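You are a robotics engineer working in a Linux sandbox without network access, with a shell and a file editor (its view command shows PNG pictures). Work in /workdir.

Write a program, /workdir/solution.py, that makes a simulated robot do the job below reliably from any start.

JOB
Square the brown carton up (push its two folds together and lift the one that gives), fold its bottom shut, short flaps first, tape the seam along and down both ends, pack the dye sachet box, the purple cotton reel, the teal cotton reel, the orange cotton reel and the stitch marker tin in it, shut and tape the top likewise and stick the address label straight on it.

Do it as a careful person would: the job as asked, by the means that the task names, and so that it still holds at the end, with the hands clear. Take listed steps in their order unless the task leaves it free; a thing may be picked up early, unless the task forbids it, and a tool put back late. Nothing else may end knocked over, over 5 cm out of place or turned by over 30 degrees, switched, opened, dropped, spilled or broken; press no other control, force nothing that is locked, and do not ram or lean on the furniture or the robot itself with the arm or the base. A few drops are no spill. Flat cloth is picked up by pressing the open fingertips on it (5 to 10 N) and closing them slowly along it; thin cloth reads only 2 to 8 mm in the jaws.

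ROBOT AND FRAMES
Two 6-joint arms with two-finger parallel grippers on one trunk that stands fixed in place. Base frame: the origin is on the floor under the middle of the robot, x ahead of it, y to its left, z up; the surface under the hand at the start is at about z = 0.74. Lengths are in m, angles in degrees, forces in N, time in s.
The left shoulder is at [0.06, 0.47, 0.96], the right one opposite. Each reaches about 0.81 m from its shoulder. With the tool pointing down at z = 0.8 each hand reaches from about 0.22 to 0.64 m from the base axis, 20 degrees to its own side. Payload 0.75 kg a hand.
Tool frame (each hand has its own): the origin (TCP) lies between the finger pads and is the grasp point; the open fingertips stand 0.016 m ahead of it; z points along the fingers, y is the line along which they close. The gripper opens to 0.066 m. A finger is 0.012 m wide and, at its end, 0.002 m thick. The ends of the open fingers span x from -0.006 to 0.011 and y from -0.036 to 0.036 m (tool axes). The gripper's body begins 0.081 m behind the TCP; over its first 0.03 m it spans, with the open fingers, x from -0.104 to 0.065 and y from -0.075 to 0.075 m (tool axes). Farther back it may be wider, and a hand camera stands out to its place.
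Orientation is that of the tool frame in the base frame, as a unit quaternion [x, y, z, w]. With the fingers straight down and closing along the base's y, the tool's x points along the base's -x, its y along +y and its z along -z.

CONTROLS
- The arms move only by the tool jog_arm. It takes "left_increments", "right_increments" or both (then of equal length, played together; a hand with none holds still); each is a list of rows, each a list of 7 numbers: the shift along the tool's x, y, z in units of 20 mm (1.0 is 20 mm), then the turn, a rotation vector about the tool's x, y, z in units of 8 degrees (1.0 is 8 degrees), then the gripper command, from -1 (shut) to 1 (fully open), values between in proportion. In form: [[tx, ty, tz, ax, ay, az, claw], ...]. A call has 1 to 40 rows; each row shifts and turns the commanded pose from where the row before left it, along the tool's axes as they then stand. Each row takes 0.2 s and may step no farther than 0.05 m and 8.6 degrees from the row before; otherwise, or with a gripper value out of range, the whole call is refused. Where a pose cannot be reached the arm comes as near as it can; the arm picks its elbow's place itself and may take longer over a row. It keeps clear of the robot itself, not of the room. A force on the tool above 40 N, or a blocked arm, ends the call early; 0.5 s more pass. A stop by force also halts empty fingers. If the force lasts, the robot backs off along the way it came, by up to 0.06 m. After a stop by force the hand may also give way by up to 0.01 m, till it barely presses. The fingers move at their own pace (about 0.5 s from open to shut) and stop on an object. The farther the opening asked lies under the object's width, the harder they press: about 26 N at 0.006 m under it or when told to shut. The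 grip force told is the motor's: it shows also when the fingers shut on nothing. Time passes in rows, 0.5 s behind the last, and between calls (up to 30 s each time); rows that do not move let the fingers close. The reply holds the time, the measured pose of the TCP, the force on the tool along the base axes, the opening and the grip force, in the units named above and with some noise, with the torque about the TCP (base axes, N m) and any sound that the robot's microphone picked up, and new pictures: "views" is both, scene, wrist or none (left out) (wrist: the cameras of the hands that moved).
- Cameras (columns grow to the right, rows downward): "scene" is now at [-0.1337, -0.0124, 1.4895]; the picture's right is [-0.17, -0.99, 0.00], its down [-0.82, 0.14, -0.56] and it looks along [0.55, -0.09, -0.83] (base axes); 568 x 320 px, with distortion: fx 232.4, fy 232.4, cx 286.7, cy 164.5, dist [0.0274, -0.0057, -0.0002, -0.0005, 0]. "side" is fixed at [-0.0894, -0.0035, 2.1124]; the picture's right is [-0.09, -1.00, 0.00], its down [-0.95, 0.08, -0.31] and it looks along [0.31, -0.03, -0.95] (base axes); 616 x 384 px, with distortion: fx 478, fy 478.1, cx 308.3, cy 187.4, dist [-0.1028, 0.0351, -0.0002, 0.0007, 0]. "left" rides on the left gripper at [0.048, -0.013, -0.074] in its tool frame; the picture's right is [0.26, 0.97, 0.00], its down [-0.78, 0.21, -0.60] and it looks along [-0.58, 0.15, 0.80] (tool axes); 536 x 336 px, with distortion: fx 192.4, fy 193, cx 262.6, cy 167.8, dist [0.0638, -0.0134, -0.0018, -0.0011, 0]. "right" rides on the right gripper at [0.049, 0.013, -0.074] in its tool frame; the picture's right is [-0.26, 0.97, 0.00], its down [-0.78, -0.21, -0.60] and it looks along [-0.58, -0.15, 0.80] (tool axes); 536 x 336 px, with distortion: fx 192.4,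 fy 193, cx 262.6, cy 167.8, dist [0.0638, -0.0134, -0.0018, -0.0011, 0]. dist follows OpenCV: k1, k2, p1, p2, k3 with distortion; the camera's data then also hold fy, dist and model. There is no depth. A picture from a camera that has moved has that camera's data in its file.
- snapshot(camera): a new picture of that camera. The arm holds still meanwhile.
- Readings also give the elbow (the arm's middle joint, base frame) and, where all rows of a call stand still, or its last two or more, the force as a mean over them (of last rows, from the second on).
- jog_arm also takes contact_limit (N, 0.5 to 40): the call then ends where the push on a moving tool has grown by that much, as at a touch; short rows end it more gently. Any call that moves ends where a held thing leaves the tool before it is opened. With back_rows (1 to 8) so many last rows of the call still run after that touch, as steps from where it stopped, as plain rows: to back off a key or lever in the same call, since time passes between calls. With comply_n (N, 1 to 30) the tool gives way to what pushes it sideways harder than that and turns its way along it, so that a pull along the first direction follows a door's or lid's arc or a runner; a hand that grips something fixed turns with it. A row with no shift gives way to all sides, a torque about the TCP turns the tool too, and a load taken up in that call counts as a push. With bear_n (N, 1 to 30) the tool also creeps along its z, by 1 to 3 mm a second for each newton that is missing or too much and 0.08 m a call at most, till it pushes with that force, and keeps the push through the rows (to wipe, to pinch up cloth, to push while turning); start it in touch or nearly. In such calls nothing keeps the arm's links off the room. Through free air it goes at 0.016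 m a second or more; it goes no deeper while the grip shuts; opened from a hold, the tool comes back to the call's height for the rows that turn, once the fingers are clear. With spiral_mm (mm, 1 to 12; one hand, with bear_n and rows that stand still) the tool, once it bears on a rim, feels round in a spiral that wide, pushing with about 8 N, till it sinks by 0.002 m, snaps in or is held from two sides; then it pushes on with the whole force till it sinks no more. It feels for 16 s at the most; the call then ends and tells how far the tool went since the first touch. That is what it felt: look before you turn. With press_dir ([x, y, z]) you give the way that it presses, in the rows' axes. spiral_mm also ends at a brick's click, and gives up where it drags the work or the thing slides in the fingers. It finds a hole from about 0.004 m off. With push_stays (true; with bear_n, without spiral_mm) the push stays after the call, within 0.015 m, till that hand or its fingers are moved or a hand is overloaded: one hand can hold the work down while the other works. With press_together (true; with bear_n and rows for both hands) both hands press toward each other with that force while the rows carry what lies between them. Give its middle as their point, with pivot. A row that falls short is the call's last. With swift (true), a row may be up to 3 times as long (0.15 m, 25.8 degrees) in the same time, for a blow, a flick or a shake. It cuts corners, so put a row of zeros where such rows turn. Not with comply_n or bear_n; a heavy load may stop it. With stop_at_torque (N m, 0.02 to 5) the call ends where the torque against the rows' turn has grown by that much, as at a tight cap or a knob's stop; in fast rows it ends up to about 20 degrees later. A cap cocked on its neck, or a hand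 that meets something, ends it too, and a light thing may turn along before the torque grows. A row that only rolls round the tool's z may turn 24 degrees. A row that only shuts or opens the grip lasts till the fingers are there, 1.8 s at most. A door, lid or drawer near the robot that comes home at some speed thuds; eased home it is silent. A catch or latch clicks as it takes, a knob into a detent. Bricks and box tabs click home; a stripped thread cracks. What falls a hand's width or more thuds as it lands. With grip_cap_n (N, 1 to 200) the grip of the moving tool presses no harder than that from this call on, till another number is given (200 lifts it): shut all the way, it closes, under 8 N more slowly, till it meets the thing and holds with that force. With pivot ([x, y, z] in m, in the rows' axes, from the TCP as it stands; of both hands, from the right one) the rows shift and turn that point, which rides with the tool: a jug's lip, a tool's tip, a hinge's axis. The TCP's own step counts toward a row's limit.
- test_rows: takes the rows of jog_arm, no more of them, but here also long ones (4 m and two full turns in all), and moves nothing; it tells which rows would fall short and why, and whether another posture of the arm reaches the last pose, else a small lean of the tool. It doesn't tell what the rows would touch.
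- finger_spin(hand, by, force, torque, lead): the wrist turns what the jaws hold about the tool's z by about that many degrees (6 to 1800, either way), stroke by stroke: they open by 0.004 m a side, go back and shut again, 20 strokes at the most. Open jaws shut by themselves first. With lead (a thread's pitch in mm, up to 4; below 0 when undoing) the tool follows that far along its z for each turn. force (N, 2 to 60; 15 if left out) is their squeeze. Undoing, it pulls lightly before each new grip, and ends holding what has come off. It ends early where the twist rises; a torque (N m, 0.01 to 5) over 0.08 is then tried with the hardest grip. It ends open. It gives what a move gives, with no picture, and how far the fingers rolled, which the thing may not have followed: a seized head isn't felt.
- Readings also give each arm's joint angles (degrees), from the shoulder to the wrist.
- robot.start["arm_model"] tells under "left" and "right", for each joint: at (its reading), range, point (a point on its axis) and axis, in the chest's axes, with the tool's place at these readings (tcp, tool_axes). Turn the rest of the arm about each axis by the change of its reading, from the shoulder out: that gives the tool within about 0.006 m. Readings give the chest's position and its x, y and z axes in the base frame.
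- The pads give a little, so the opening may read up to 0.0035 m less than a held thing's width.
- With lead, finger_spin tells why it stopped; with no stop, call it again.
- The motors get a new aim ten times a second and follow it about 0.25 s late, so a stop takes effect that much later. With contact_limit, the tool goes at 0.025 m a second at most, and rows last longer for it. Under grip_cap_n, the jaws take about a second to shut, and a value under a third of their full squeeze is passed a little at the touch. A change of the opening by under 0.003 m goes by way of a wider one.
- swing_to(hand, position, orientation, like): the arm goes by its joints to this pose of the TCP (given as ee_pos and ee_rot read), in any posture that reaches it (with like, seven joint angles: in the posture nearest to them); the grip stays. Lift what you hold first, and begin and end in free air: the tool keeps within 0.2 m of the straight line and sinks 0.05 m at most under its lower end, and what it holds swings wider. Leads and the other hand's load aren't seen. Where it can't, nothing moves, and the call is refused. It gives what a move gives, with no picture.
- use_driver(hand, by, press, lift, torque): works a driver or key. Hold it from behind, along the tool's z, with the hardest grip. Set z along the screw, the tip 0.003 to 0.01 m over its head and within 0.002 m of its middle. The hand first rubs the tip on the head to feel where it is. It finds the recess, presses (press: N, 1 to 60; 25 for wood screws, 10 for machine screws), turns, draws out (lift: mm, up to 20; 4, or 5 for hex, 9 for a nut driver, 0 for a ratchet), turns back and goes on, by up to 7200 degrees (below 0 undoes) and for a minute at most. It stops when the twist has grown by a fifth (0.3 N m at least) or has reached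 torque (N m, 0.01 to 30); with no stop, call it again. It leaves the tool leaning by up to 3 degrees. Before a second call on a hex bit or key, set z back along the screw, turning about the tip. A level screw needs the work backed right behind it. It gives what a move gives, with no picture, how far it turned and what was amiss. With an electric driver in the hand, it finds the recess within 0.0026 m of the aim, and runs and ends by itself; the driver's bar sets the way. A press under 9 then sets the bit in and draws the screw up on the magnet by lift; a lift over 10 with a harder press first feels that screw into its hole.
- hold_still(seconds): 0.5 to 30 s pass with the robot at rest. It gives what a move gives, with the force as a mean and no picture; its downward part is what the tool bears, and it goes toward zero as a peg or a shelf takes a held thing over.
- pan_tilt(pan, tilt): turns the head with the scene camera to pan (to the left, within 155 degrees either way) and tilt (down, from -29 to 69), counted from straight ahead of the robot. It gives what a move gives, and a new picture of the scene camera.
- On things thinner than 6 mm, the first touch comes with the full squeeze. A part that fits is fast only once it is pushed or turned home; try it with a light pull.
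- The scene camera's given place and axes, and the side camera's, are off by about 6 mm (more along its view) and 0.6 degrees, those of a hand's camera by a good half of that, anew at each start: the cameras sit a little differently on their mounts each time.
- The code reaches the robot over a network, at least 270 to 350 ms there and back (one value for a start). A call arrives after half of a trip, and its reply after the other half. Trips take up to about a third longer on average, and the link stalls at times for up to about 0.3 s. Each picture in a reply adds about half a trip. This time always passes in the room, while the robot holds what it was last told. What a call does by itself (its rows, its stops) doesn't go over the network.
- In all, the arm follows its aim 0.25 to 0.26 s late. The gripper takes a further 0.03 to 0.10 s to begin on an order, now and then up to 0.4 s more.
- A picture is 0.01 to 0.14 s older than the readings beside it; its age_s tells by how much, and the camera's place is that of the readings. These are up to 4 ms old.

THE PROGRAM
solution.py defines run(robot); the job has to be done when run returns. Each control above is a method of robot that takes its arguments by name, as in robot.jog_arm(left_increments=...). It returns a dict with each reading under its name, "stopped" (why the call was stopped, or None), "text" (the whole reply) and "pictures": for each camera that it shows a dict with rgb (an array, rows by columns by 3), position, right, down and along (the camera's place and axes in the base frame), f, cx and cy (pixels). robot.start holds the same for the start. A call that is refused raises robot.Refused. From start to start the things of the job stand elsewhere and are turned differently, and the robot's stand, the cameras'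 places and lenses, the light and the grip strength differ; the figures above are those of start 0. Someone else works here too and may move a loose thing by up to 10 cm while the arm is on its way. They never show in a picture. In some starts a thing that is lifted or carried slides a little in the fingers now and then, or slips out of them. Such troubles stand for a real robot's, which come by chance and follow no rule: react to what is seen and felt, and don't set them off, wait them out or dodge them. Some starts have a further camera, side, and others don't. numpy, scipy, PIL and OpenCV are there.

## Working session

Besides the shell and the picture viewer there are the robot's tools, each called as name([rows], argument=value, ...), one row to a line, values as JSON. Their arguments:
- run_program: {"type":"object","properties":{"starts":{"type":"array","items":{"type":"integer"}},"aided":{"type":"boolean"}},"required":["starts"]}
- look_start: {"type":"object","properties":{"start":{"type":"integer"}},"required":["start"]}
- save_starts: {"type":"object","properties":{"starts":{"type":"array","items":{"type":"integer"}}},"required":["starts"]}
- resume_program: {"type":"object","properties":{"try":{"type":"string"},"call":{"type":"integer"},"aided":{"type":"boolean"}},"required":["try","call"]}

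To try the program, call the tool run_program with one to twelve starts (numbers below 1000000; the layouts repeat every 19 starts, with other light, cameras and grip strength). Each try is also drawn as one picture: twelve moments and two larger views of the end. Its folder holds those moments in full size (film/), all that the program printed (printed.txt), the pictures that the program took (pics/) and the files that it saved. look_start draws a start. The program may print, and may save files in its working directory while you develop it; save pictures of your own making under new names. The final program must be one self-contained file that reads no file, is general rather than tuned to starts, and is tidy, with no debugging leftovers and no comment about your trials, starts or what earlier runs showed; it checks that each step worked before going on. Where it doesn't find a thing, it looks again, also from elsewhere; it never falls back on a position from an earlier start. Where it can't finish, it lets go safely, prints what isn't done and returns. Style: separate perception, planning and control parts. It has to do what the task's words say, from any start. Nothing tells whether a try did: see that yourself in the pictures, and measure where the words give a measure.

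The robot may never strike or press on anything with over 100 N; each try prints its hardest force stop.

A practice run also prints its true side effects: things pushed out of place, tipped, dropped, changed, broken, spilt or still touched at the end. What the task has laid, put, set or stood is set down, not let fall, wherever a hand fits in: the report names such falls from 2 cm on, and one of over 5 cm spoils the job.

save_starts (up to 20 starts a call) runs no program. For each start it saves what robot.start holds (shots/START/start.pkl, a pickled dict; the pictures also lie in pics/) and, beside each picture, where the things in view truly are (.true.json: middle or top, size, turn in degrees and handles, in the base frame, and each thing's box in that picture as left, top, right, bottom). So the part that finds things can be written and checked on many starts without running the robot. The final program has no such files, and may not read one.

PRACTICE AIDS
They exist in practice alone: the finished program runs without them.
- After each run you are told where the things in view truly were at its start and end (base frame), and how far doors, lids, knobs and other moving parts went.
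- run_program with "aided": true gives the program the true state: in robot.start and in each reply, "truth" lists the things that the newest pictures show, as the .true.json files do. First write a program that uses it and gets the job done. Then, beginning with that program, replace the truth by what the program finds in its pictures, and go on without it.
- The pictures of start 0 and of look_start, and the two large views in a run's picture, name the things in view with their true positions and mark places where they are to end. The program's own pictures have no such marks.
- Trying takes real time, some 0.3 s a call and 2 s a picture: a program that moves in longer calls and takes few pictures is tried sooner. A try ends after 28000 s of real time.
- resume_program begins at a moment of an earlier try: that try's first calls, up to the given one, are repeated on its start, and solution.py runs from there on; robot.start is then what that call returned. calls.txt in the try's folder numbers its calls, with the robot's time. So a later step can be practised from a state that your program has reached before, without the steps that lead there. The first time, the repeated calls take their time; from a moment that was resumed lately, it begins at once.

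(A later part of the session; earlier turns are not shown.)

```bash
cd /workdir && ls && wc -l dev/src/*.py
```

```text
__pycache__
dev
pics
runs
shots
solution.py
start0
tools
view
   383 dev/src/1_geometry.py
   572 dev/src/2_perception.py
   957 dev/src/3_planning.py
   233 dev/src/4_control.py
   665 dev/src/5_job.py
  2810 total
```

```bash
cd /workdir && cat dev/src/4_control.py
```

```text
# ======================================================================================
# Control
# ======================================================================================

# The joints are soft: degrees by which they give way under the arm's own weight, under
# friction, and for each newton metre that the tool exerts.
SAG = np.array([0.0, 1.68, 1.8, 5.9, 1.14, 0.0])
FRICTION = np.array([0.16, 0.21, 0.17, 0.17, 0.14, 0.12])
LOAD_FRICTION = np.array([0.0, 0.97, 0.71, 0.0, 1.3, 0.0])
SOFTNESS = np.array([0.74, 0.2, 0.2, 0.7, 0.3, 4.0])

ROW_SHIFT, ROW_TURN, CALL_ROWS = 0.02, 8.0, 40
LONGEST_ROW = (0.048, 8.3)


def lever(axes, points, place, force):
    """The torque about each joint of a force at a place."""
    return np.sum(np.cross(place - points, force) * axes, axis=1)


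class Hand:
    """One arm: where it is meant to be, and the command that brings its soft joints there.

    The offsets of its joints hold everywhere. The trims, found by its readings, and the bias,
    found by touch, hold for the work at hand.
    """

    def __init__(self, side):
        self.side = side
        self.offsets = np.zeros(6)
        self.goal = None
        self.joints = None
        self.commanded = None
        self.load = None
        self.sense = np.zeros(6)
        self.trim, self.friction_trim, self.bias = np.zeros(6), np.zeros(6), np.zeros(3)

    def forget_trims(self):
        self.trim, self.friction_trim, self.bias = np.zeros(6), np.zeros(6), np.zeros(3)

    def trim_by(self, error, reversed_before):
        """Makes up for an error of the joints, and returns which of them go back for it.

        A joint that goes back twice in a row has less friction than was made up for.
        """
        sense = np.where(np.abs(error) > 0.12, np.sign(error), self.sense)
        reverses = np.abs(sense - self.sense) > 1
        overshoot = error / 2 * (reverses & reversed_before)
        self.trim += error - overshoot
        self.friction_trim -= np.abs(overshoot)
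        self.sense = sense
        return reverses

    def yield_of(self, joints, goal):
        """Degrees by which each joint stays behind its command, and its band of friction."""
        pose, axes, points = chain(self.side, joints)
        weight = (1.155 * lever(axes, points, points[2], -Z) * (np.arange(6) < 2)
                  + 0.064 * lever(axes, points, points[3], -Z)
                  + lever(axes, points, points[3] + 0.1 * pose[:3, 2], -Z))
        torque = lever(axes, points, apply(pose, goal.contact), goal.push)
        if self.load is not None:
            torque += lever(axes, points, apply(pose, self.load.centre), self.load.weight * Z)
        return SOFTNESS * torque - SAG * weight, FRICTION + LOAD_FRICTION * np.abs(weight)

    def command(self, goal):
        """Makes a goal the present one and returns the pose to command for it."""
        joints = joints_for(self.side, goal.pose)
        self.sense = np.clip(self.sense + 5 * (joints - self.joints), -1, 1)
        self.goal, self.joints = goal, joints
        behind, friction = self.yield_of(joints, goal)
        ahead = behind + self.trim + self.sense * np.maximum(friction + self.friction_trim, 0)
        return shift(*self.bias) @ tool_pose(self.side, joints - self.offsets + ahead)


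class Arms:
    """Moves both arms along paths of goals, given in true base coordinates."""

    def __init__(self, robot):
        self.robot = robot
        self.reading = robot.start
        self.hands = {side: Hand(side) for side in SIDES}
        self.sounds = []  #DEV
        for side, hand in self.hands.items():
            hand.goal = Goal(self.pose(side), opening=FULL_OPENING)
            self._adopt_reading(side)

    # ---- Readings

    def read_pose(self, side):
        pose = shift(*self.reading[f"{side}_ee_pos"])
        pose[:3, :3] = Rotation.from_quat(self.reading[f"{side}_ee_rot"]).as_matrix()
        return pose

    def pose(self, side):
        """Where the TCP truly is."""
        hand = self.hands[side]
        return shift(*-hand.bias) @ tool_pose(side, joints_for(side, self.read_pose(side)) + hand.offsets)

    def goal(self, side):
        return self.hands[side].goal

    def opening(self, side):
        return self.reading[f"{side}_opening"]

    def slack(self):
        """How much nearer to the middle between them the hands are than their goals."""
        return (apart(*(self.goal(side).pose for side in SIDES))[0] - apart(*map(self.pose, SIDES))[0]) / 2

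    def snapshot(self, camera):
        """A new picture, and the joint readings of the arm that carries its camera."""
        reply = self.robot.snapshot(camera=camera)
        joints = joints_for(camera, self.read_pose(camera)) if camera in SIDES else None
        return reply["pictures"][camera], joints

    # ---- Moves

    def turn_head(self, pan, tilt):
        self._call(self.robot.pan_tilt, pan=pan, tilt=tilt)

    def wait(self, seconds):
        self._call(self.robot.hold_still, seconds=seconds)

    def swing(self, side, pose):
        """Lets the robot find its own way through free air to a pose."""
        hand = self.hands[side]
        hand.joints, hand.sense = joints_for(side, pose), np.zeros(6)
        hand.forget_trims()
        target = hand.command(Goal(pose, opening=hand.goal.opening))
        self._call(self.robot.swing_to, hand=side, position=origin(target).tolist(),
                   orientation=Rotation.from_matrix(target[:3, :3]).as_quat().tolist(),
                   like=np.insert(hand.joints, 2, 0.0).tolist())
        hand.commanded = target

    def move(self, pace=BRISK, **paths):
        """Moves one hand or both in straight lines through the given goals or poses."""
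        self._play(straight_rows({side: self.goal(side) for side in paths}, {side: goals_of(side, path) for side, path in paths.items()}, pace))

    def travel(self, obstacles, **poses):
        """Moves one hand or both by their joints, round the obstacles and a hand that stays."""
        for side, hand in self.hands.items():
            if side in poses:
                hand.forget_trims()
            else:
                obstacles = obstacles + hand_bulk(hand.goal.pose) + (hand.load.bulk(hand.goal.pose) if hand.load else [])
        self._play({side: joint_rows(side, self.goal(side), within_reach(side, pose), obstacles, self.hands[side].load)
                    for side, pose in poses.items()})

    def grip(self, rows=4, **openings):
        self._play({side: [replace(self.goal(side), opening=opening)] * rows for side, opening in openings.items()})

    def settle(self, *sides):
        """Trims the commands of hands in free air until they read as being at their goals."""
        reverses = dict.fromkeys(sides, False)
        for _ in range(3):
            off = [side for side in sides if apart(self.pose(side), self.goal(side).pose)[0] > 0.0025]
            if not off:
                return
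            for side in off:
                hand = self.hands[side]
                reverses[side] = hand.trim_by(np.clip(hand.joints - joints_for(side, self.pose(side)), -1.5, 1.5), reverses[side])
            self._play({side: [self.goal(side)] * 2 for side in off})

    def touch(self, **goals):
        """Lowers the hands till they stop following, and takes their goals to be at that height."""
        for side in goals:
            self.hands[side].bias = 0.004 * Z
        self.move(GENTLE, **goals)
        free = list(goals)
        for _ in range(8):
            heights = {side: origin(self.read_pose(side))[2] for side in free}
            for side in free:
                self.hands[side].bias -= 0.0025 * Z
            self._play({side: [self.goal(side)] for side in free})
            free = [side for side in free if heights[side] - origin(self.read_pose(side))[2] > 0.001]
            if not free:
                break
        else:
            raise Failure("the fingers did not meet what they were to touch")
        for side in goals:
            hand = self.hands[side]
            hand.bias = min((hand.bias + origin(self.pose(side)) - origin(hand.goal.pose))[2], 0.006) * Z
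        say("      touch", *(f"{side[0]} {1000 * self.hands[side].bias[2]:.1f}" for side in goals))  #DEV

    def _adopt_reading(self, side):
        """Takes the pose that a hand reads as its goal and command."""
        hand = self.hands[side]
        hand.forget_trims()
        hand.goal = Goal(self.pose(side), opening=hand.goal.opening)
        hand.joints, hand.sense, hand.commanded = joints_for(side, hand.goal.pose), np.zeros(6), self.read_pose(side)

    def _call(self, control, **arguments):
        try:
            self.reading = control(**arguments)
        except self.robot.Refused as refusal:
            raise Unreachable(f"the robot refused a move ({refusal})") from refusal
        for line in self.reading["text"].splitlines():  #DEV
            if line.startswith("heard:"):  #DEV
                self.sounds += [sound.strip() for sound in line[len("heard:"):].split(",")]  #DEV

    def _play(self, rows):
        """Plays one goal per row for each hand, split further where the robot's limits ask for it."""
        for side, goals in rows.items():
            check_path(side, [goal.pose for goal in goals], self.hands[side].joints)
        increments = {side: [] for side in rows}
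        for index in range(max(map(len, rows.values()))):
            goals = {side: path[min(index, len(path) - 1)] for side, path in rows.items()}
            spans = {side: (self.hands[side].commanded, self.hands[side].command(goal)) for side, goal in goals.items()}
            parts = int(max(np.max(np.divide(apart(*span), LONGEST_ROW)) for span in spans.values())) + 1
            for side, (start, end) in spans.items():
                stops = [blend(start, end, part / parts) for part in range(parts + 1)]
                for step in (inverse(a) @ b for a, b in itertools.pairwise(stops)):
                    claw = np.clip(2 * goals[side].opening / FULL_OPENING - 1, -1, 1)
                    increments[side].append([*origin(step) / ROW_SHIFT, *twist(step) / ROW_TURN, claw])
                self.hands[side].commanded = end
        for first in range(0, len(increments[next(iter(rows))]), CALL_ROWS):
            self._call(self.robot.jog_arm, **{f"{side}_increments": np.array(table[first:first + CALL_ROWS]).tolist()
                                              for side, table in increments.items()})
            if self.reading["stopped"] or "out of reach" in self.reading["text"]:
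                self._recover()

    def _recover(self):
        """After a move that ended early, makes both hands stay where they are."""
        reason = self.reading["stopped"] or "a pose was out of reach"
        for side in SIDES:
            self._adopt_reading(side)
        for side in SIDES:
            try:
                self.swing(side, self.goal(side).pose)
            except Unreachable:
                self._adopt_reading(side)
        raise Failure(reason.split(";")[0])
```

```bash
cd /workdir && cat dev/src/5_job.py | head -c 29000
```

```text
# ======================================================================================
# The job
# ======================================================================================

HEAD = (-10.0, 52.0)
UNSEEN = [block(shift(0.4, 0, TABLE), (1.0, 2.0, 0.14))]
LOW_THINGS = block(shift(0.4, 0, TABLE), (1.0, 2.0, 0.05))
THINGS = ("leaflet", "address label", "tape gun", *sorted(ITEMS, key=lambda name: "reel" not in name))
WIDTHS = {**{name: size[1:] for name, size in ITEMS.items()}, "dye sachet box": (0.03, 0.04, 0.046), "tape gun": (0.023,)}


@dataclass(frozen=True)
class Hold:
    """What a hand holds, a place for it on the table, and the hand's way down to that place."""
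    name: str
    place: np.ndarray
    way: list


class Job:
    """The steps of the job, and what is known of the table."""

    def __init__(self, robot):
        self.arms = Arms(robot)
        self.calibration = Calibration()
        self.table = self.stations = None
        self.carton, self.doubts = None, []
        self.places, self.holds, self.used, self.taken_from = {}, {}, [], {}
        self.gun_grip, self.gun_home, self.gun_returns = HANGING_GRIP, None, 8
        self.label_askew = 0.0

    def steps(self):
        """What each step does, and the step."""
        return [("look round", self.survey), ("square the carton and stand it on its top", self.erect),
                ("fold the bottom's short flaps", lambda: self.fold_short_flaps(self.stations.bottom)),
                ("fold the bottom's long flaps", self.fold_long_flaps), ("tape the bottom", self.tape),
                ("turn the carton upright", self.turn_upright), ("open the top wide", self.spread_long_flaps),
                *((f"pack the {name}", partial(self.pack, name)) for name in ITEMS),
                ("fold the top's short flaps", lambda: self.fold_short_flaps(self.stations.top)),
                ("fold the top's long flaps", self.fold_long_flaps), ("tape the top", self.tape),
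                ("take the label", self.take_label), ("stick the label on", self.lay_label),
                ("smooth the label", self.smooth_label), ("take the hands clear", self.let_go)]

    def persist(self, step, tries=6):
        """Makes room and does a step; where that fails, frees the hands, looks at things afresh and tries again."""
        for attempt in range(tries):
            try:
                if attempt:
                    self.let_go()
                    self.take_stock()
                self.return_gun()
                self.make_room()
                return step()
            except Failure as failure:
                if attempt == tries - 1:
                    raise
                print(f"Trying again: {failure}.")
                say("   @", *(f"{x.name}:{x.lineno}" for x in traceback.extract_tb(failure.__traceback__)[1:4]))  #DEV

    # ---- Getting about

    def obstacles(self, *without):
        if self.stations is None:
            return UNSEEN + [BASE_PLATE]
        return bulks(self.places, *without) + [BASE_PLATE, *PEDESTALS, self.carton.bulk()]

    def travel(self, **poses):
        self.arms.travel(self.obstacles() + [LOW_THINGS], **poses)

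    def approach(self, paths):
        """Takes the hands to the beginning of their paths and along them."""
        self.travel(**{side: path[0].pose for side, path in paths.items()})
        self.arms.grip(rows=2, **{side: path[0].opening for side, path in paths.items()})
        self.arms.move(STEADY, **paths)
        self.arms.settle(*paths)

    def let_go(self):
        """Puts back what the hands hold, and takes them out of the way."""
        arms = self.arms
        for side in [side for side in self.holds if not self.grips(side, self.holds[side].name)]:
            print(f"The {self.holds.pop(side).name} has slipped from the fingers.")
            arms.hands[side].load = None
        low = [side for side in SIDES if clearance(apply(arms.goal(side).pose, hand_points()), self.obstacles()) < 0.03]
        for side in low:
            if arms.hands[side].load is None:
                arms.grip(**{side: max(0.05, arms.goal(side).opening)})
        for side in low:
            for back in (0.015, 0.0):
                with suppress(Failure):
                    arms.move(STEADY, **{side: shift(z=0.08) @ arms.goal(side).pose @ shift(z=-back)})
                    break
        for side in list(self.holds):
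            self.put_back(side)
        for side in SIDES:
            self.travel(**{side: HOME[side]})

    # ---- Looking

    def look(self, camera):
        return self.calibration.correct(Shot(camera, *self.arms.snapshot(camera)))

    def survey(self):
        """Calibrates arms and cameras on the flat carton, finds the things and chooses where to work."""
        arms = self.arms
        for side in SIDES:
            arms.swing(side, HOME[side])
        arms.grip(rows=1, left=FULL_OPENING, right=FULL_OPENING)
        arms.turn_head(*HEAD)
        shots = [self.look("scene")]
        self.calibration.balance(shots)
        flat = search_carton([self.calibration.correct(shots[0])], lying_carton(placed(0.35, -0.1, TABLE, -90)), 0.25, range(-40, 41, 4))
        middle, views = origin(flat.pose), {}
        for side in SIDES:
            beside = np.array([0.38, middle[1] + 0.37 * OUTWARD[side], TABLE])
            poses = calibration_poses(side, middle + 0.04 * OUTWARD[side] * Y)
            for pose in poses + [lookout(side, beside, [beside + (-0.1, 0, 0.32)], UNSEEN)]:
                arms.travel(UNSEEN, **{side: pose})
                shots.append(self.look(side))
            views[side] = [shots[0], shots[-1]]
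            arms.travel(UNSEEN, **{side: HOME[side]})
        self.calibration.balance(shots)
        self.carton, misfits = self.calibration.solve(shots, flat)
        if not confirmed(shots, self.carton, misfits):
            raise Failure("the flat carton is not to be seen")
        for side in SIDES:
            arms.hands[side].offsets = self.calibration.offsets[side]
        self.table = table_top(shots[0])
        y = origin(self.carton.bed())[1]
        for name in THINGS:
            centre, radius = {"leaflet": ((0.55, y - 0.07), 0.15), "tape gun": ((0.42, y - 0.42), 0.2)}.get(name, ((0.38, y + 0.32), 0.3))
            self.notice(name, views["right" if name == "tape gun" else "left"], centre, radius)
        self.seek_missing()
        self.stations = choose_stations(self.carton.bed(), self.places, self.table)
        say("   stations", *((origin(p)[:2], round(heading(p))) for p in (self.carton.bed(), *vars(self.stations).values())))  #DEV

    def take_stock(self):
        """Finds the carton and the things anew."""
        if self.stations is not None:
            self.observe_carton()
            self.seek_missing()

    def notice(self, name, shots, centre, radius, **options):
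        """Notes the place of a thing if the pictures show it."""
        place = find(shots, name, centre, radius, bulks(self.places, name) + [BASE_PLATE, self.carton.bulk()], **options)
        say("   ", name, None if place is None else (origin(place)[:2].round(3).tolist(), round(heading(place))), *find.scores)  #DEV
        if place is not None:
            self.places[name] = place
        return place is not None

    def review(self, shots):
        """Notes the new places of the things that the pictures show to have been moved."""
        for name in [name for name in THINGS[1:] if name in self.places]:
            centre = origin(self.places[name])
            if find(shots, name, centre, 0.012, self.obstacles(name)) is None:
                self.notice(name, shots, centre, 0.13, least=0.62)

    def seek_missing(self):
        for name in THINGS:
            if name not in [*self.places, *self.used] and not (self.seek(name) or self.take_out(name)) and name != "tape gun":
                raise Failure(f"the {name} is nowhere to be seen")

    def seek(self, name):
        """Looks for a thing all over the table, and returns whether it was found."""
        fallen = name == "tape gun" and self.gun_home is not None
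        for side in sorted(SIDES, key=lambda side: (side == "right") != (name in ("tape gun", "leaflet"))):
            for x, y in ((0.42, 0.25), (0.3, 0.1), (0.5, 0.08), (0.3, 0.38), (0.52, 0.38)):
                target = np.array([x, y * OUTWARD[side] - 0.1 * (side == "right"), TABLE])
                eyes = [target + (-back, 0, up) for up in (0.26, 0.32) for back in (0.04, 0.1)]
                with suppress(Failure):
                    self.travel(**{side: lookout(side, target, eyes, self.obstacles(), self.arms.goal(side).pose)})
                if self.notice(name, [self.look(side)], target, 0.2, fallen=fallen):
                    return True
            self.travel(**{side: HOME[side]})
        return False

    def sight(self, name, shot):
        """Finds a thing in a close view, and returns the small motion from its expected place to the true one."""
        expected = self.places.pop(name)
        notice = partial(self.notice, name, [shot], origin(expected))
        if notice(0.12) or notice(0.01, least=0.2):
            if name in ITEMS and apart(self.places[name], expected)[1] > 90:
                self.places[name] = self.places[name] @ turn(Z, 180)
            distance, angle = apart(self.places[name], expected)
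            if distance < 0.012 and angle < 10:
                return self.places[name] @ inverse(expected)
        raise Failure(f"the {name} is not where it was")

    def expect(self, carton, *others):
        """Before the carton is handled: checks that it is still there, and notes what it should and may become."""
        if not covers([self.look("scene")], self.carton):
            say("      before", covers.last)  #DEV
            raise Failure("the carton is not where it was")
        say("      before", covers.last)  #DEV
        self.carton, self.doubts = carton, [*others, self.carton]

    def observe_carton(self):
        """Looks at the carton with all three cameras and updates its model."""
        middle = origin(self.carton.pose)
        for back in (0.06, -0.02):
            eyes = {side: [(middle[0] - back, middle[1] + out * OUTWARD[side], middle[2] + up)
                           for out, up in ((0.2, 0.22), (0.26, 0.24), (0.34, 0.26))] for side in SIDES}
            shots = self.look_at({side: middle for side in SIDES}, eyes)
            carton = locate_carton(shots, [self.carton, *self.doubts])
            if carton is not None:
                say("   carton", origin(carton.pose), round(heading(carton.pose), 1), round(carton.skew, 1), np.round(carton.upper))  #DEV
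                self.carton, self.doubts = carton, []
                self.review(shots)
                return
        raise Failure("the carton is not to be seen as it should be")

    def look_at(self, targets, eyes):
        """Pictures from the head, and from each free hand of its target from one of its eyes."""
        eyes = {side: eyes[side] for side in SIDES if self.arms.hands[side].load is None}
        self.arms.grip(rows=1, **{side: FULL_OPENING for side in eyes})
        self.travel(**{side: lookout(side, targets[side], eyes[side], self.obstacles(), self.arms.goal(side).pose) for side in eyes})
        return [self.look(camera) for camera in (*eyes, "scene")]

    # ---- Loose things

    def grips(self, side, name):
        """Whether the fingers are as far apart as a thing is wide: standing, lying or held aslant."""
        return any(abs(self.arms.opening(side) - width + 0.0017) < 0.005 for width in WIDTHS[name])

    def take(self, side, name, load, lift):
        """Closes a hand that is at its grasp, and lifts the thing through the given poses."""
        arms, grasp = self.arms, self.arms.goal(side).pose
        arms.grip(**{side: 0.0})
        place = self.places.pop(name)
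        if not self.grips(side, name):
            raise Failure(f"the fingers did not close on the {name}")
        self.holds[side] = Hold(name, place, lift[::-1] + [grasp])
        arms.hands[side].load = load
        arms.move(CAREFUL, **{side: lift})

    def set_down(self, side, way, opening):
        """Lowers what a hand holds along a way, and opens the hand."""
        arms = self.arms
        self.travel(**{side: way[0]})
        arms.move(CAREFUL, **{side: way[1:-1] + [shift(z=0.012) @ way[-1]]})
        arms.hands[side].load = None
        arms.move(GENTLE, **{side: way[-1]})
        if not self.grips(side, self.holds[side].name):
            raise Failure(f"the {self.holds[side].name} is no longer in the hand")
        arms.grip(**{side: opening})
        del self.holds[side]

    def put_back(self, side):
        hold = self.holds[side]
        self.set_down(side, hold.way, wide_enough(hold.name) if hold.name in ITEMS else FULL_OPENING)
        self.places[hold.name] = hold.place
        self.arms.move(STEADY, **{side: way_off(hold.name, hold.place, hold.way[-1])})
        self.notice(hold.name, [self.look(side)], origin(hold.place), 0.03)

    def pick(self, side, name, tilt, lean=0):
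        arms = self.arms
        grasp, ease = item_grasp(side, name, self.places[name], tilt, self.obstacles(name), lean=lean)
        say("   pick", name, tilt, lean, round(ease, 1), side)  #DEV
        if ease < 0:
            del self.places[name]
            raise Unreachable(f"the {side} hand cannot get at the {name}")
        self.travel(**{side: hover(grasp)})
        arms.grip(rows=1, **{side: FULL_OPENING})
        shot = self.look(side)
        grasp = self.sight(name, shot) @ grasp
        lying = toppled(shot, name, self.places[name])
        if lying is not None:
            grasp, ease = item_grasp(side, name, lying, tilt, self.obstacles(name), lying=True)
            say("   lying", round(heading(lying)), round(ease, 1))  #DEV
            self.travel(**{side: hover(grasp)})
        arms.move(STEADY, **{side: grasp @ shift(z=-0.045)})
        arms.settle(side)
        self.sight(name, self.look(side))
        arms.grip(rows=1, **{side: wide_enough(name)})
        arms.move(GENTLE, **{side: grasp})
        self.taken_from[name] = self.places[name]
        self.take(side, name, ITEM_LOAD, [shift(z=0.06) @ grasp])

    def take_out(self, name):
        """If a thing has fallen into the open carton, puts it back where it was taken from; returns whether it was there.

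        Where the hand cannot get at it, it stays in the carton.
        """
        arms, carton, shots = self.arms, self.carton, []
        if name not in self.taken_from or carton.lower != SHUT:
            return False
        self.travel(right=HOME["right"])
        for along in (-0.04, 0.04):
            eyes = apply(carton.pose, grid((along,), (0, 0.03, -0.03), (0.24, 0.27)))
            self.travel(left=lookout("left", origin(carton.pose), eyes, self.obstacles(), arms.goal("left").pose))
            shots.append(self.look("left"))
        packed = bulks({other: slot(carton, other) for other in self.used})
        place = find_inside(shots, name, carton, packed)
        say("   inside", name, place is not None and (apply(inverse(carton.pose), origin(place)).round(3), round(find.score, 2)))  #DEV
        if place is None:
            return False
        ways = taking_out(name, place, toppled(shots[0], name, place), packed + carton.sides(), self.taken_from[name], self.obstacles())
        if ways is None:
            print(f"The {name} has fallen into the carton, and cannot be set down afresh.")
            self.used.append(name)
            return True
        down, aside = ways
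        self.approach({"left": [Goal(pose, opening=ITEMS[name][1] + 0.012) for pose in down[:-1]]})
        arms.move(GENTLE, left=down[-1])
        self.places[name] = self.taken_from[name]
        self.take("left", name, ITEM_LOAD, [shift(z=0.01) @ down[-1]])
        self.holds["left"] = replace(self.holds["left"], way=aside)
        arms.move(CAREFUL, left=down[-2::-1])
        self.put_back("left")
        return True

    def make_room(self):
        """Moves the things that are in the way of the work, or that could not be taken for packing."""
        for _ in range(3 * len(ITEMS) if self.stations else 0):
            upright = self.carton.lower == SHUT
            open_carton = self.carton if upright else standing_carton(self.stations.pack, SHUT).with_flaps(long=SPREAD)
            busy = self.stations.busy(self.carton.bed() if self.carton.lying else None)
            clearing = Clearing(busy, self.table, self.carton.bulk(), open_carton.bulk())
            transfer = clearing.next_transfer(self.places)
            if transfer is None:
                if not upright and any(clearing.gap(name, self.places[name]) < -0.008 for name in ITEMS if name in self.places):
                    raise Failure("there is no room on the table for a thing that is in the way")
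                return
            name, side = transfer.name, transfer.side
            self.travel(**{other: HOME[other] for other in SIDES if other != side})
            self.pick(side, name, transfer.tilt, transfer.lean)
            pose, _ = item_grasp(side, name, transfer.spot, transfer.tilt, self.obstacles())
            self.holds[side] = Hold(name, transfer.spot, [shift(z=0.06) @ pose, pose])
            self.put_back(side)

    def pack(self, name):
        arms = self.arms
        if name not in self.used:
            self.travel(right=HOME["right"])
            self.pick("left", name, SLOTS[name][4])
            way = packing_way(self.carton, name)
            self.set_down("left", way, ITEMS[name][1] + 0.008)
            self.used.append(name)
            arms.move(STEADY, left=way[1])
            arms.move(STEADY, left=Goal(way[0], opening=FULL_OPENING))
            self.look("left")  #DEV
            say("   ", [(t["name"][:6], np.round(apply(inverse(self.carton.pose), np.array(t["centre"])) * 1000 + (0, 0, 52)).astype(int).tolist(), t.get("tilt")) for t in self.arms.robot.last.get("truth", []) if t["name"] in self.used[-1:]])  #DEV
        if len(self.used) == len(ITEMS):
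            self.observe_carton()

    # ---- Erecting and folding

    def drag(self, top, motion, opening):
        """Slides the carton over the table, pressing on a frame on its top."""
        above = self.carton.corners()[:, 2].max() + 0.07 - top[2, 3]
        approach, touch, drag, leave = sliding_goals(top, motion @ top, above, opening)
        self.travel(left=HOME["left"])
        self.approach({"right": approach})
        self.expect(replace(self.carton, pose=motion @ self.carton.pose))
        self.arms.touch(right=touch)
        self.arms.move(GENTLE, right=drag)
        self.arms.move(STEADY, right=leave)
        self.observe_carton()

    def draw_in(self):
        self.observe_carton()
        for _ in range(5):
            bed, middle = self.carton.bed(), shift(HALF_WIDTH, 0, FLAT_HEIGHT)
            distance, angle = apart(bed, self.stations.bed)
            if self.carton.skew > 10 or distance < 0.01 and angle < 4 and squaring_sweep().room(bed, [BASE_PLATE]) > 0.01:
                return
            self.drag(*flat_pull(bed @ middle, self.stations.bed @ middle), 0.0)
        raise Failure("the flat carton does not follow the fingers")

    def square(self):
        self.draw_in()
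        arms, bed = self.arms, self.carton.bed()
        if self.carton.skew < 74:
            approach, touch, squeeze, bend = (fold_goals(bed, part) for part in unfolding(self.carton.skew if self.carton.skew > 6 else FLAT_SKEW))
            self.approach(approach)
            self.expect(*(lying_carton(bed, skew) for skew in (82, 62, 42, 22)))
            arms.touch(**touch)
            arms.move(GENTLE, **squeeze)
            arms.move(GENTLE, **bend)
            arms.move(CAREFUL, **fold_goals(bed, FOLD_LEAVE))
            self.observe_carton()
        if not 74 <= self.carton.skew <= 106:
            raise Failure("the carton did not stay square")

    def turn_over(self, stages, turned):
        approach, squeeze = map(wall_goals, stages[:2])
        self.approach(approach)
        self.expect(turned)
        self.arms.move(GENTLE, **squeeze)
        slack = max(self.arms.slack(), 0)
        if slack > 0.0065:
            raise Failure("the carton's walls gave way")
        carry, lower, release = (wall_goals(part, slack) for part in stages[2:])
        self.arms.move(STEADY, **carry)
        say("      slack", round(slack * 1000, 1), round(self.arms.slack() * 1000, 1))  #DEV
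        if self.arms.slack() > 0.005:
            raise Failure("the carton has slipped from the fingers")
        self.arms.move(STEADY, **lower)
        self.arms.move(GENTLE, **release)
        self.observe_carton()

    def erect(self):
        if self.carton.lying:
            self.square()
            standing = replace(standing_carton(self.stations.pack), skew=self.carton.skew)
            self.turn_over(standing_up(self.carton, standing), standing)
        if self.carton.lying:
            raise Failure("the carton is still lying")

    def turn_upright(self):
        if self.carton.lower != SHUT:
            upright = replace(standing_carton(self.stations.pack, SHUT), skew=180 - self.carton.skew)
            self.turn_over(turning_upright(self.carton, upright), upright)
        if self.carton.lower != SHUT:
            raise Failure("the carton is still upside down")

    def fold_short_flaps(self, place):
        """Folds the short flaps in, and carries the carton by them to where it is taped."""
        arms, rim = self.arms, self.carton.rim
        approach, sweep, pinch = map(short_flap_goals, short_flap_fold(rim))
        folded = self.carton.with_flaps(short=98)
        self.approach(approach)
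        self.expect(folded)
        arms.move(CAREFUL, **sweep)
        arms.move(GENTLE, **pinch)
        if not all(CARD < arms.opening(side) < 4 * CARD for side in SIDES):
            raise Failure("the fingers did not pinch the short flaps to their walls")
        self.carton, self.doubts = replace(folded, pose=place).resting(), [folded]
        carry, release = map(short_flap_goals, short_flap_carry(rim, self.carton.rim))
        arms.move(CAREFUL, **carry)
        arms.move(STEADY, **release)
        self.observe_carton()

    def bend_long_flaps(self, goals, stages, rest):
        """Takes each hand through its stages, and returns the angles at which the flaps have come to rest."""
        approach, bend, back = ({side: goals(self.carton.rim, stages[side][part])[side] for side in SIDES} for part in range(3))
        self.approach(approach)
        self.expect(self.carton.with_flaps(long=rest), self.carton.with_flaps(long=rest / 2))
        self.arms.move(GENTLE, **bend)
        self.arms.move(STEADY, **back)
        self.observe_carton()
        return self.carton.upper[::2]

    def fold_long_flaps(self):
        angles = dict(zip(("right", "left"), self.carton.upper[::2]))
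        stages = {side: long_flap_fold(max(angles[side] - 12, min(angles.values()))) for side in SIDES}
        if min(self.bend_long_flaps(long_flap_goals, stages, 46)) < FOLDED:
            raise Failure("the long flaps did not stay folded")

    def spread_long_flaps(self):
        if max(self.bend_long_flaps(spreading_goals, dict.fromkeys(SIDES, long_flap_spread()), SPREAD)) > -25:
            raise Failure("the long flaps did not stay open")

    # ---- Taping

    def take_gun(self):
        if "tape gun" not in self.places:
            raise Failure("the tape gun is nowhere to be seen")
        arms, place = self.arms, self.places["tape gun"]
        way = gun_lift(place, self.obstacles("tape gun"))
        if way is None:
            raise Unreachable("the right hand cannot grasp the tape gun")
        self.travel(right=gun_view(place, way[0]))
        correction = self.sight("tape gun", self.look("right"))
        grasp, *lift = (correction @ pose for pose in way)
        arms.move(STEADY, right=[shift(z=0.07) @ grasp, shift(z=0.05) @ grasp])
        if self.gun_home is None:
            self.gun_home = correction @ place
        self.sight("tape gun", self.look("right"))
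        arms.move(STEADY, right=shift(z=0.015) @ grasp)
        arms.settle("right")
        arms.touch(right=on_fingertips(grasp))
        arms.move(GENTLE, right=grasp)
        self.gun_grip = HANGING_GRIP
        self.take("right", "tape gun", gun_load(self.gun_grip), lift)
        way = gun_lift(self.gun_home, self.obstacles())
        if way is not None:
            self.holds["right"] = Hold("tape gun", self.gun_home, way[::-1])

    def inspect_gun(self):
        """Looks at the fallen gun from above, and returns its place."""
        middle, shots = np.append(origin(self.places["tape gun"])[:2], TABLE), []
        self.travel(left=HOME["left"])
        for aside in (0.04, -0.04):
            eyes = middle + grid((-0.05, -0.1, 0.03), (aside,), (0.26, 0.31))
            self.travel(right=lookout("right", middle, eyes, self.obstacles(), self.arms.goal("right").pose))
            shots.append(self.look("right"))
        del self.places["tape gun"]
        if not self.notice("tape gun", shots, middle, 0.16, fallen=True):
            raise Failure("the tape gun is not where it was")
        return self.places["tape gun"]

    def lay_gun_anew(self):
        """Raises the fallen gun by its handle till it hangs, and lays it down right side up where it can be taken."""
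        arms = self.arms
        rise, place, fall = laying_anew(self.places["tape gun"], self.gun_home, self.table, self.obstacles("tape gun"))
        self.approach({"right": [Goal(shift(z=up) @ rise[0], opening=FULL_OPENING) for up in (0.1, 0.025)]})
        arms.touch(right=on_fingertips(rise[0]))
        arms.move(GENTLE, right=rise[0])
        arms.grip(right=0.0)
        del self.places["tape gun"]
        if not self.grips("right", "tape gun"):
            raise Failure("the fingers did not close on the tape gun")
        arms.move(GENTLE, right=rise)
        arms.hands["right"].load = hanging_load(rise[-1])
        self.holds["right"] = Hold("tape gun", place, fall)
        self.put_back("right")

    def return_gun(self):
        """Brings a gun that has fallen back to where it lay, the same side up."""
        def handy(place):
            return place[2, 2] > 0.5 and gun_lift(place, self.obstacles("tape gun")) is not None

        while self.gun_returns and self.gun_home is not None and "tape gun" in self.places:
            distance, angle = apart(self.places["tape gun"], self.gun_home)
            if distance < 0.035 and angle < 20 and handy(self.places["tape gun"]):
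                return
            self.gun_returns -= 1
            place = self.inspect_gun()
            if handy(place):
                self.take_gun()
                self.put_back("right")
            elif abs(place[2, 2]) > 0.5:
                self.lay_gun_anew()
            else:
                way = tipping_over(place, self.obstacles("tape gun"))
                self.approach({"right": way[:2]})
                self.arms.move(GENTLE, right=way[2:])

    def roll(self, rim, stages, pace=GENTLE):
        """Draws the gun through the stages, and returns where its roller has got to in the rim's frame."""
        self.arms.sounds.clear()  #DEV
        self.arms.move(pace, right=roller_goals(rim, self.gun_grip, stages))
        gun_state(self)  #DEV
        return apply(inverse(rim) @ self.arms.pose("right") @ inverse(self.gun_grip), GUN_ROLLER)

    def tape(self):
        if min(self.carton.upper[::2]) < FOLDED:
            self.fold_long_flaps()
        if self.carton.upper != SHUT or not self.is_taped():
            self.lay_tape()
            if self.carton.upper != SHUT or not self.is_taped():
                raise Failure("the tape does not run along the seam and down both ends")

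    def lay_tape(self):
        arms, rim = self.arms, self.carton.rim
        self.take_gun()
        self.travel(right=roller_goal(rim, self.gun_grip, *TAPE_BESIDE).pose)
        hold = seam_hold(rim)
        self.travel(left=hold[0].pose)
        self.expect(replace(self.carton, upper=SHUT))
        arms.move(STEADY, left=hold[1])
        arms.move(GENTLE, left=hold[2])
        self.roll(rim, TAPE_READY, STEADY)
        grip = locate_gun([self.look("left"), self.look("scene")], arms.pose("right"), self.gun_grip)
        if grip is not None:
            self.gun_grip = grip
        self.roll(rim, TAPE_FAR_WALL)
        roller = self.roll(rim, TAPE_FAR_HALF)
        if abs(roller[0]) > 0.03:
            raise Failure("the tape gun has caught on the carton")
        arms.move(STEADY, left=seam_hold(rim, -0.095)[1])
        self.travel(left=side_hold(rim)[0].pose)
        arms.move(STEADY, left=side_hold(rim))
        self.roll(rim, TAPE_NEAR_HALF)
        self.roll(near_wall_rim(rim, roller), TAPE_NEAR_WALL)
        self.roll(rim, TAPE_CUT)
        self.roll(rim, TAPE_LEAVE, STEADY)
        self.travel(right=roller_goal(rim, self.gun_grip, *TAPE_BESIDE).
```

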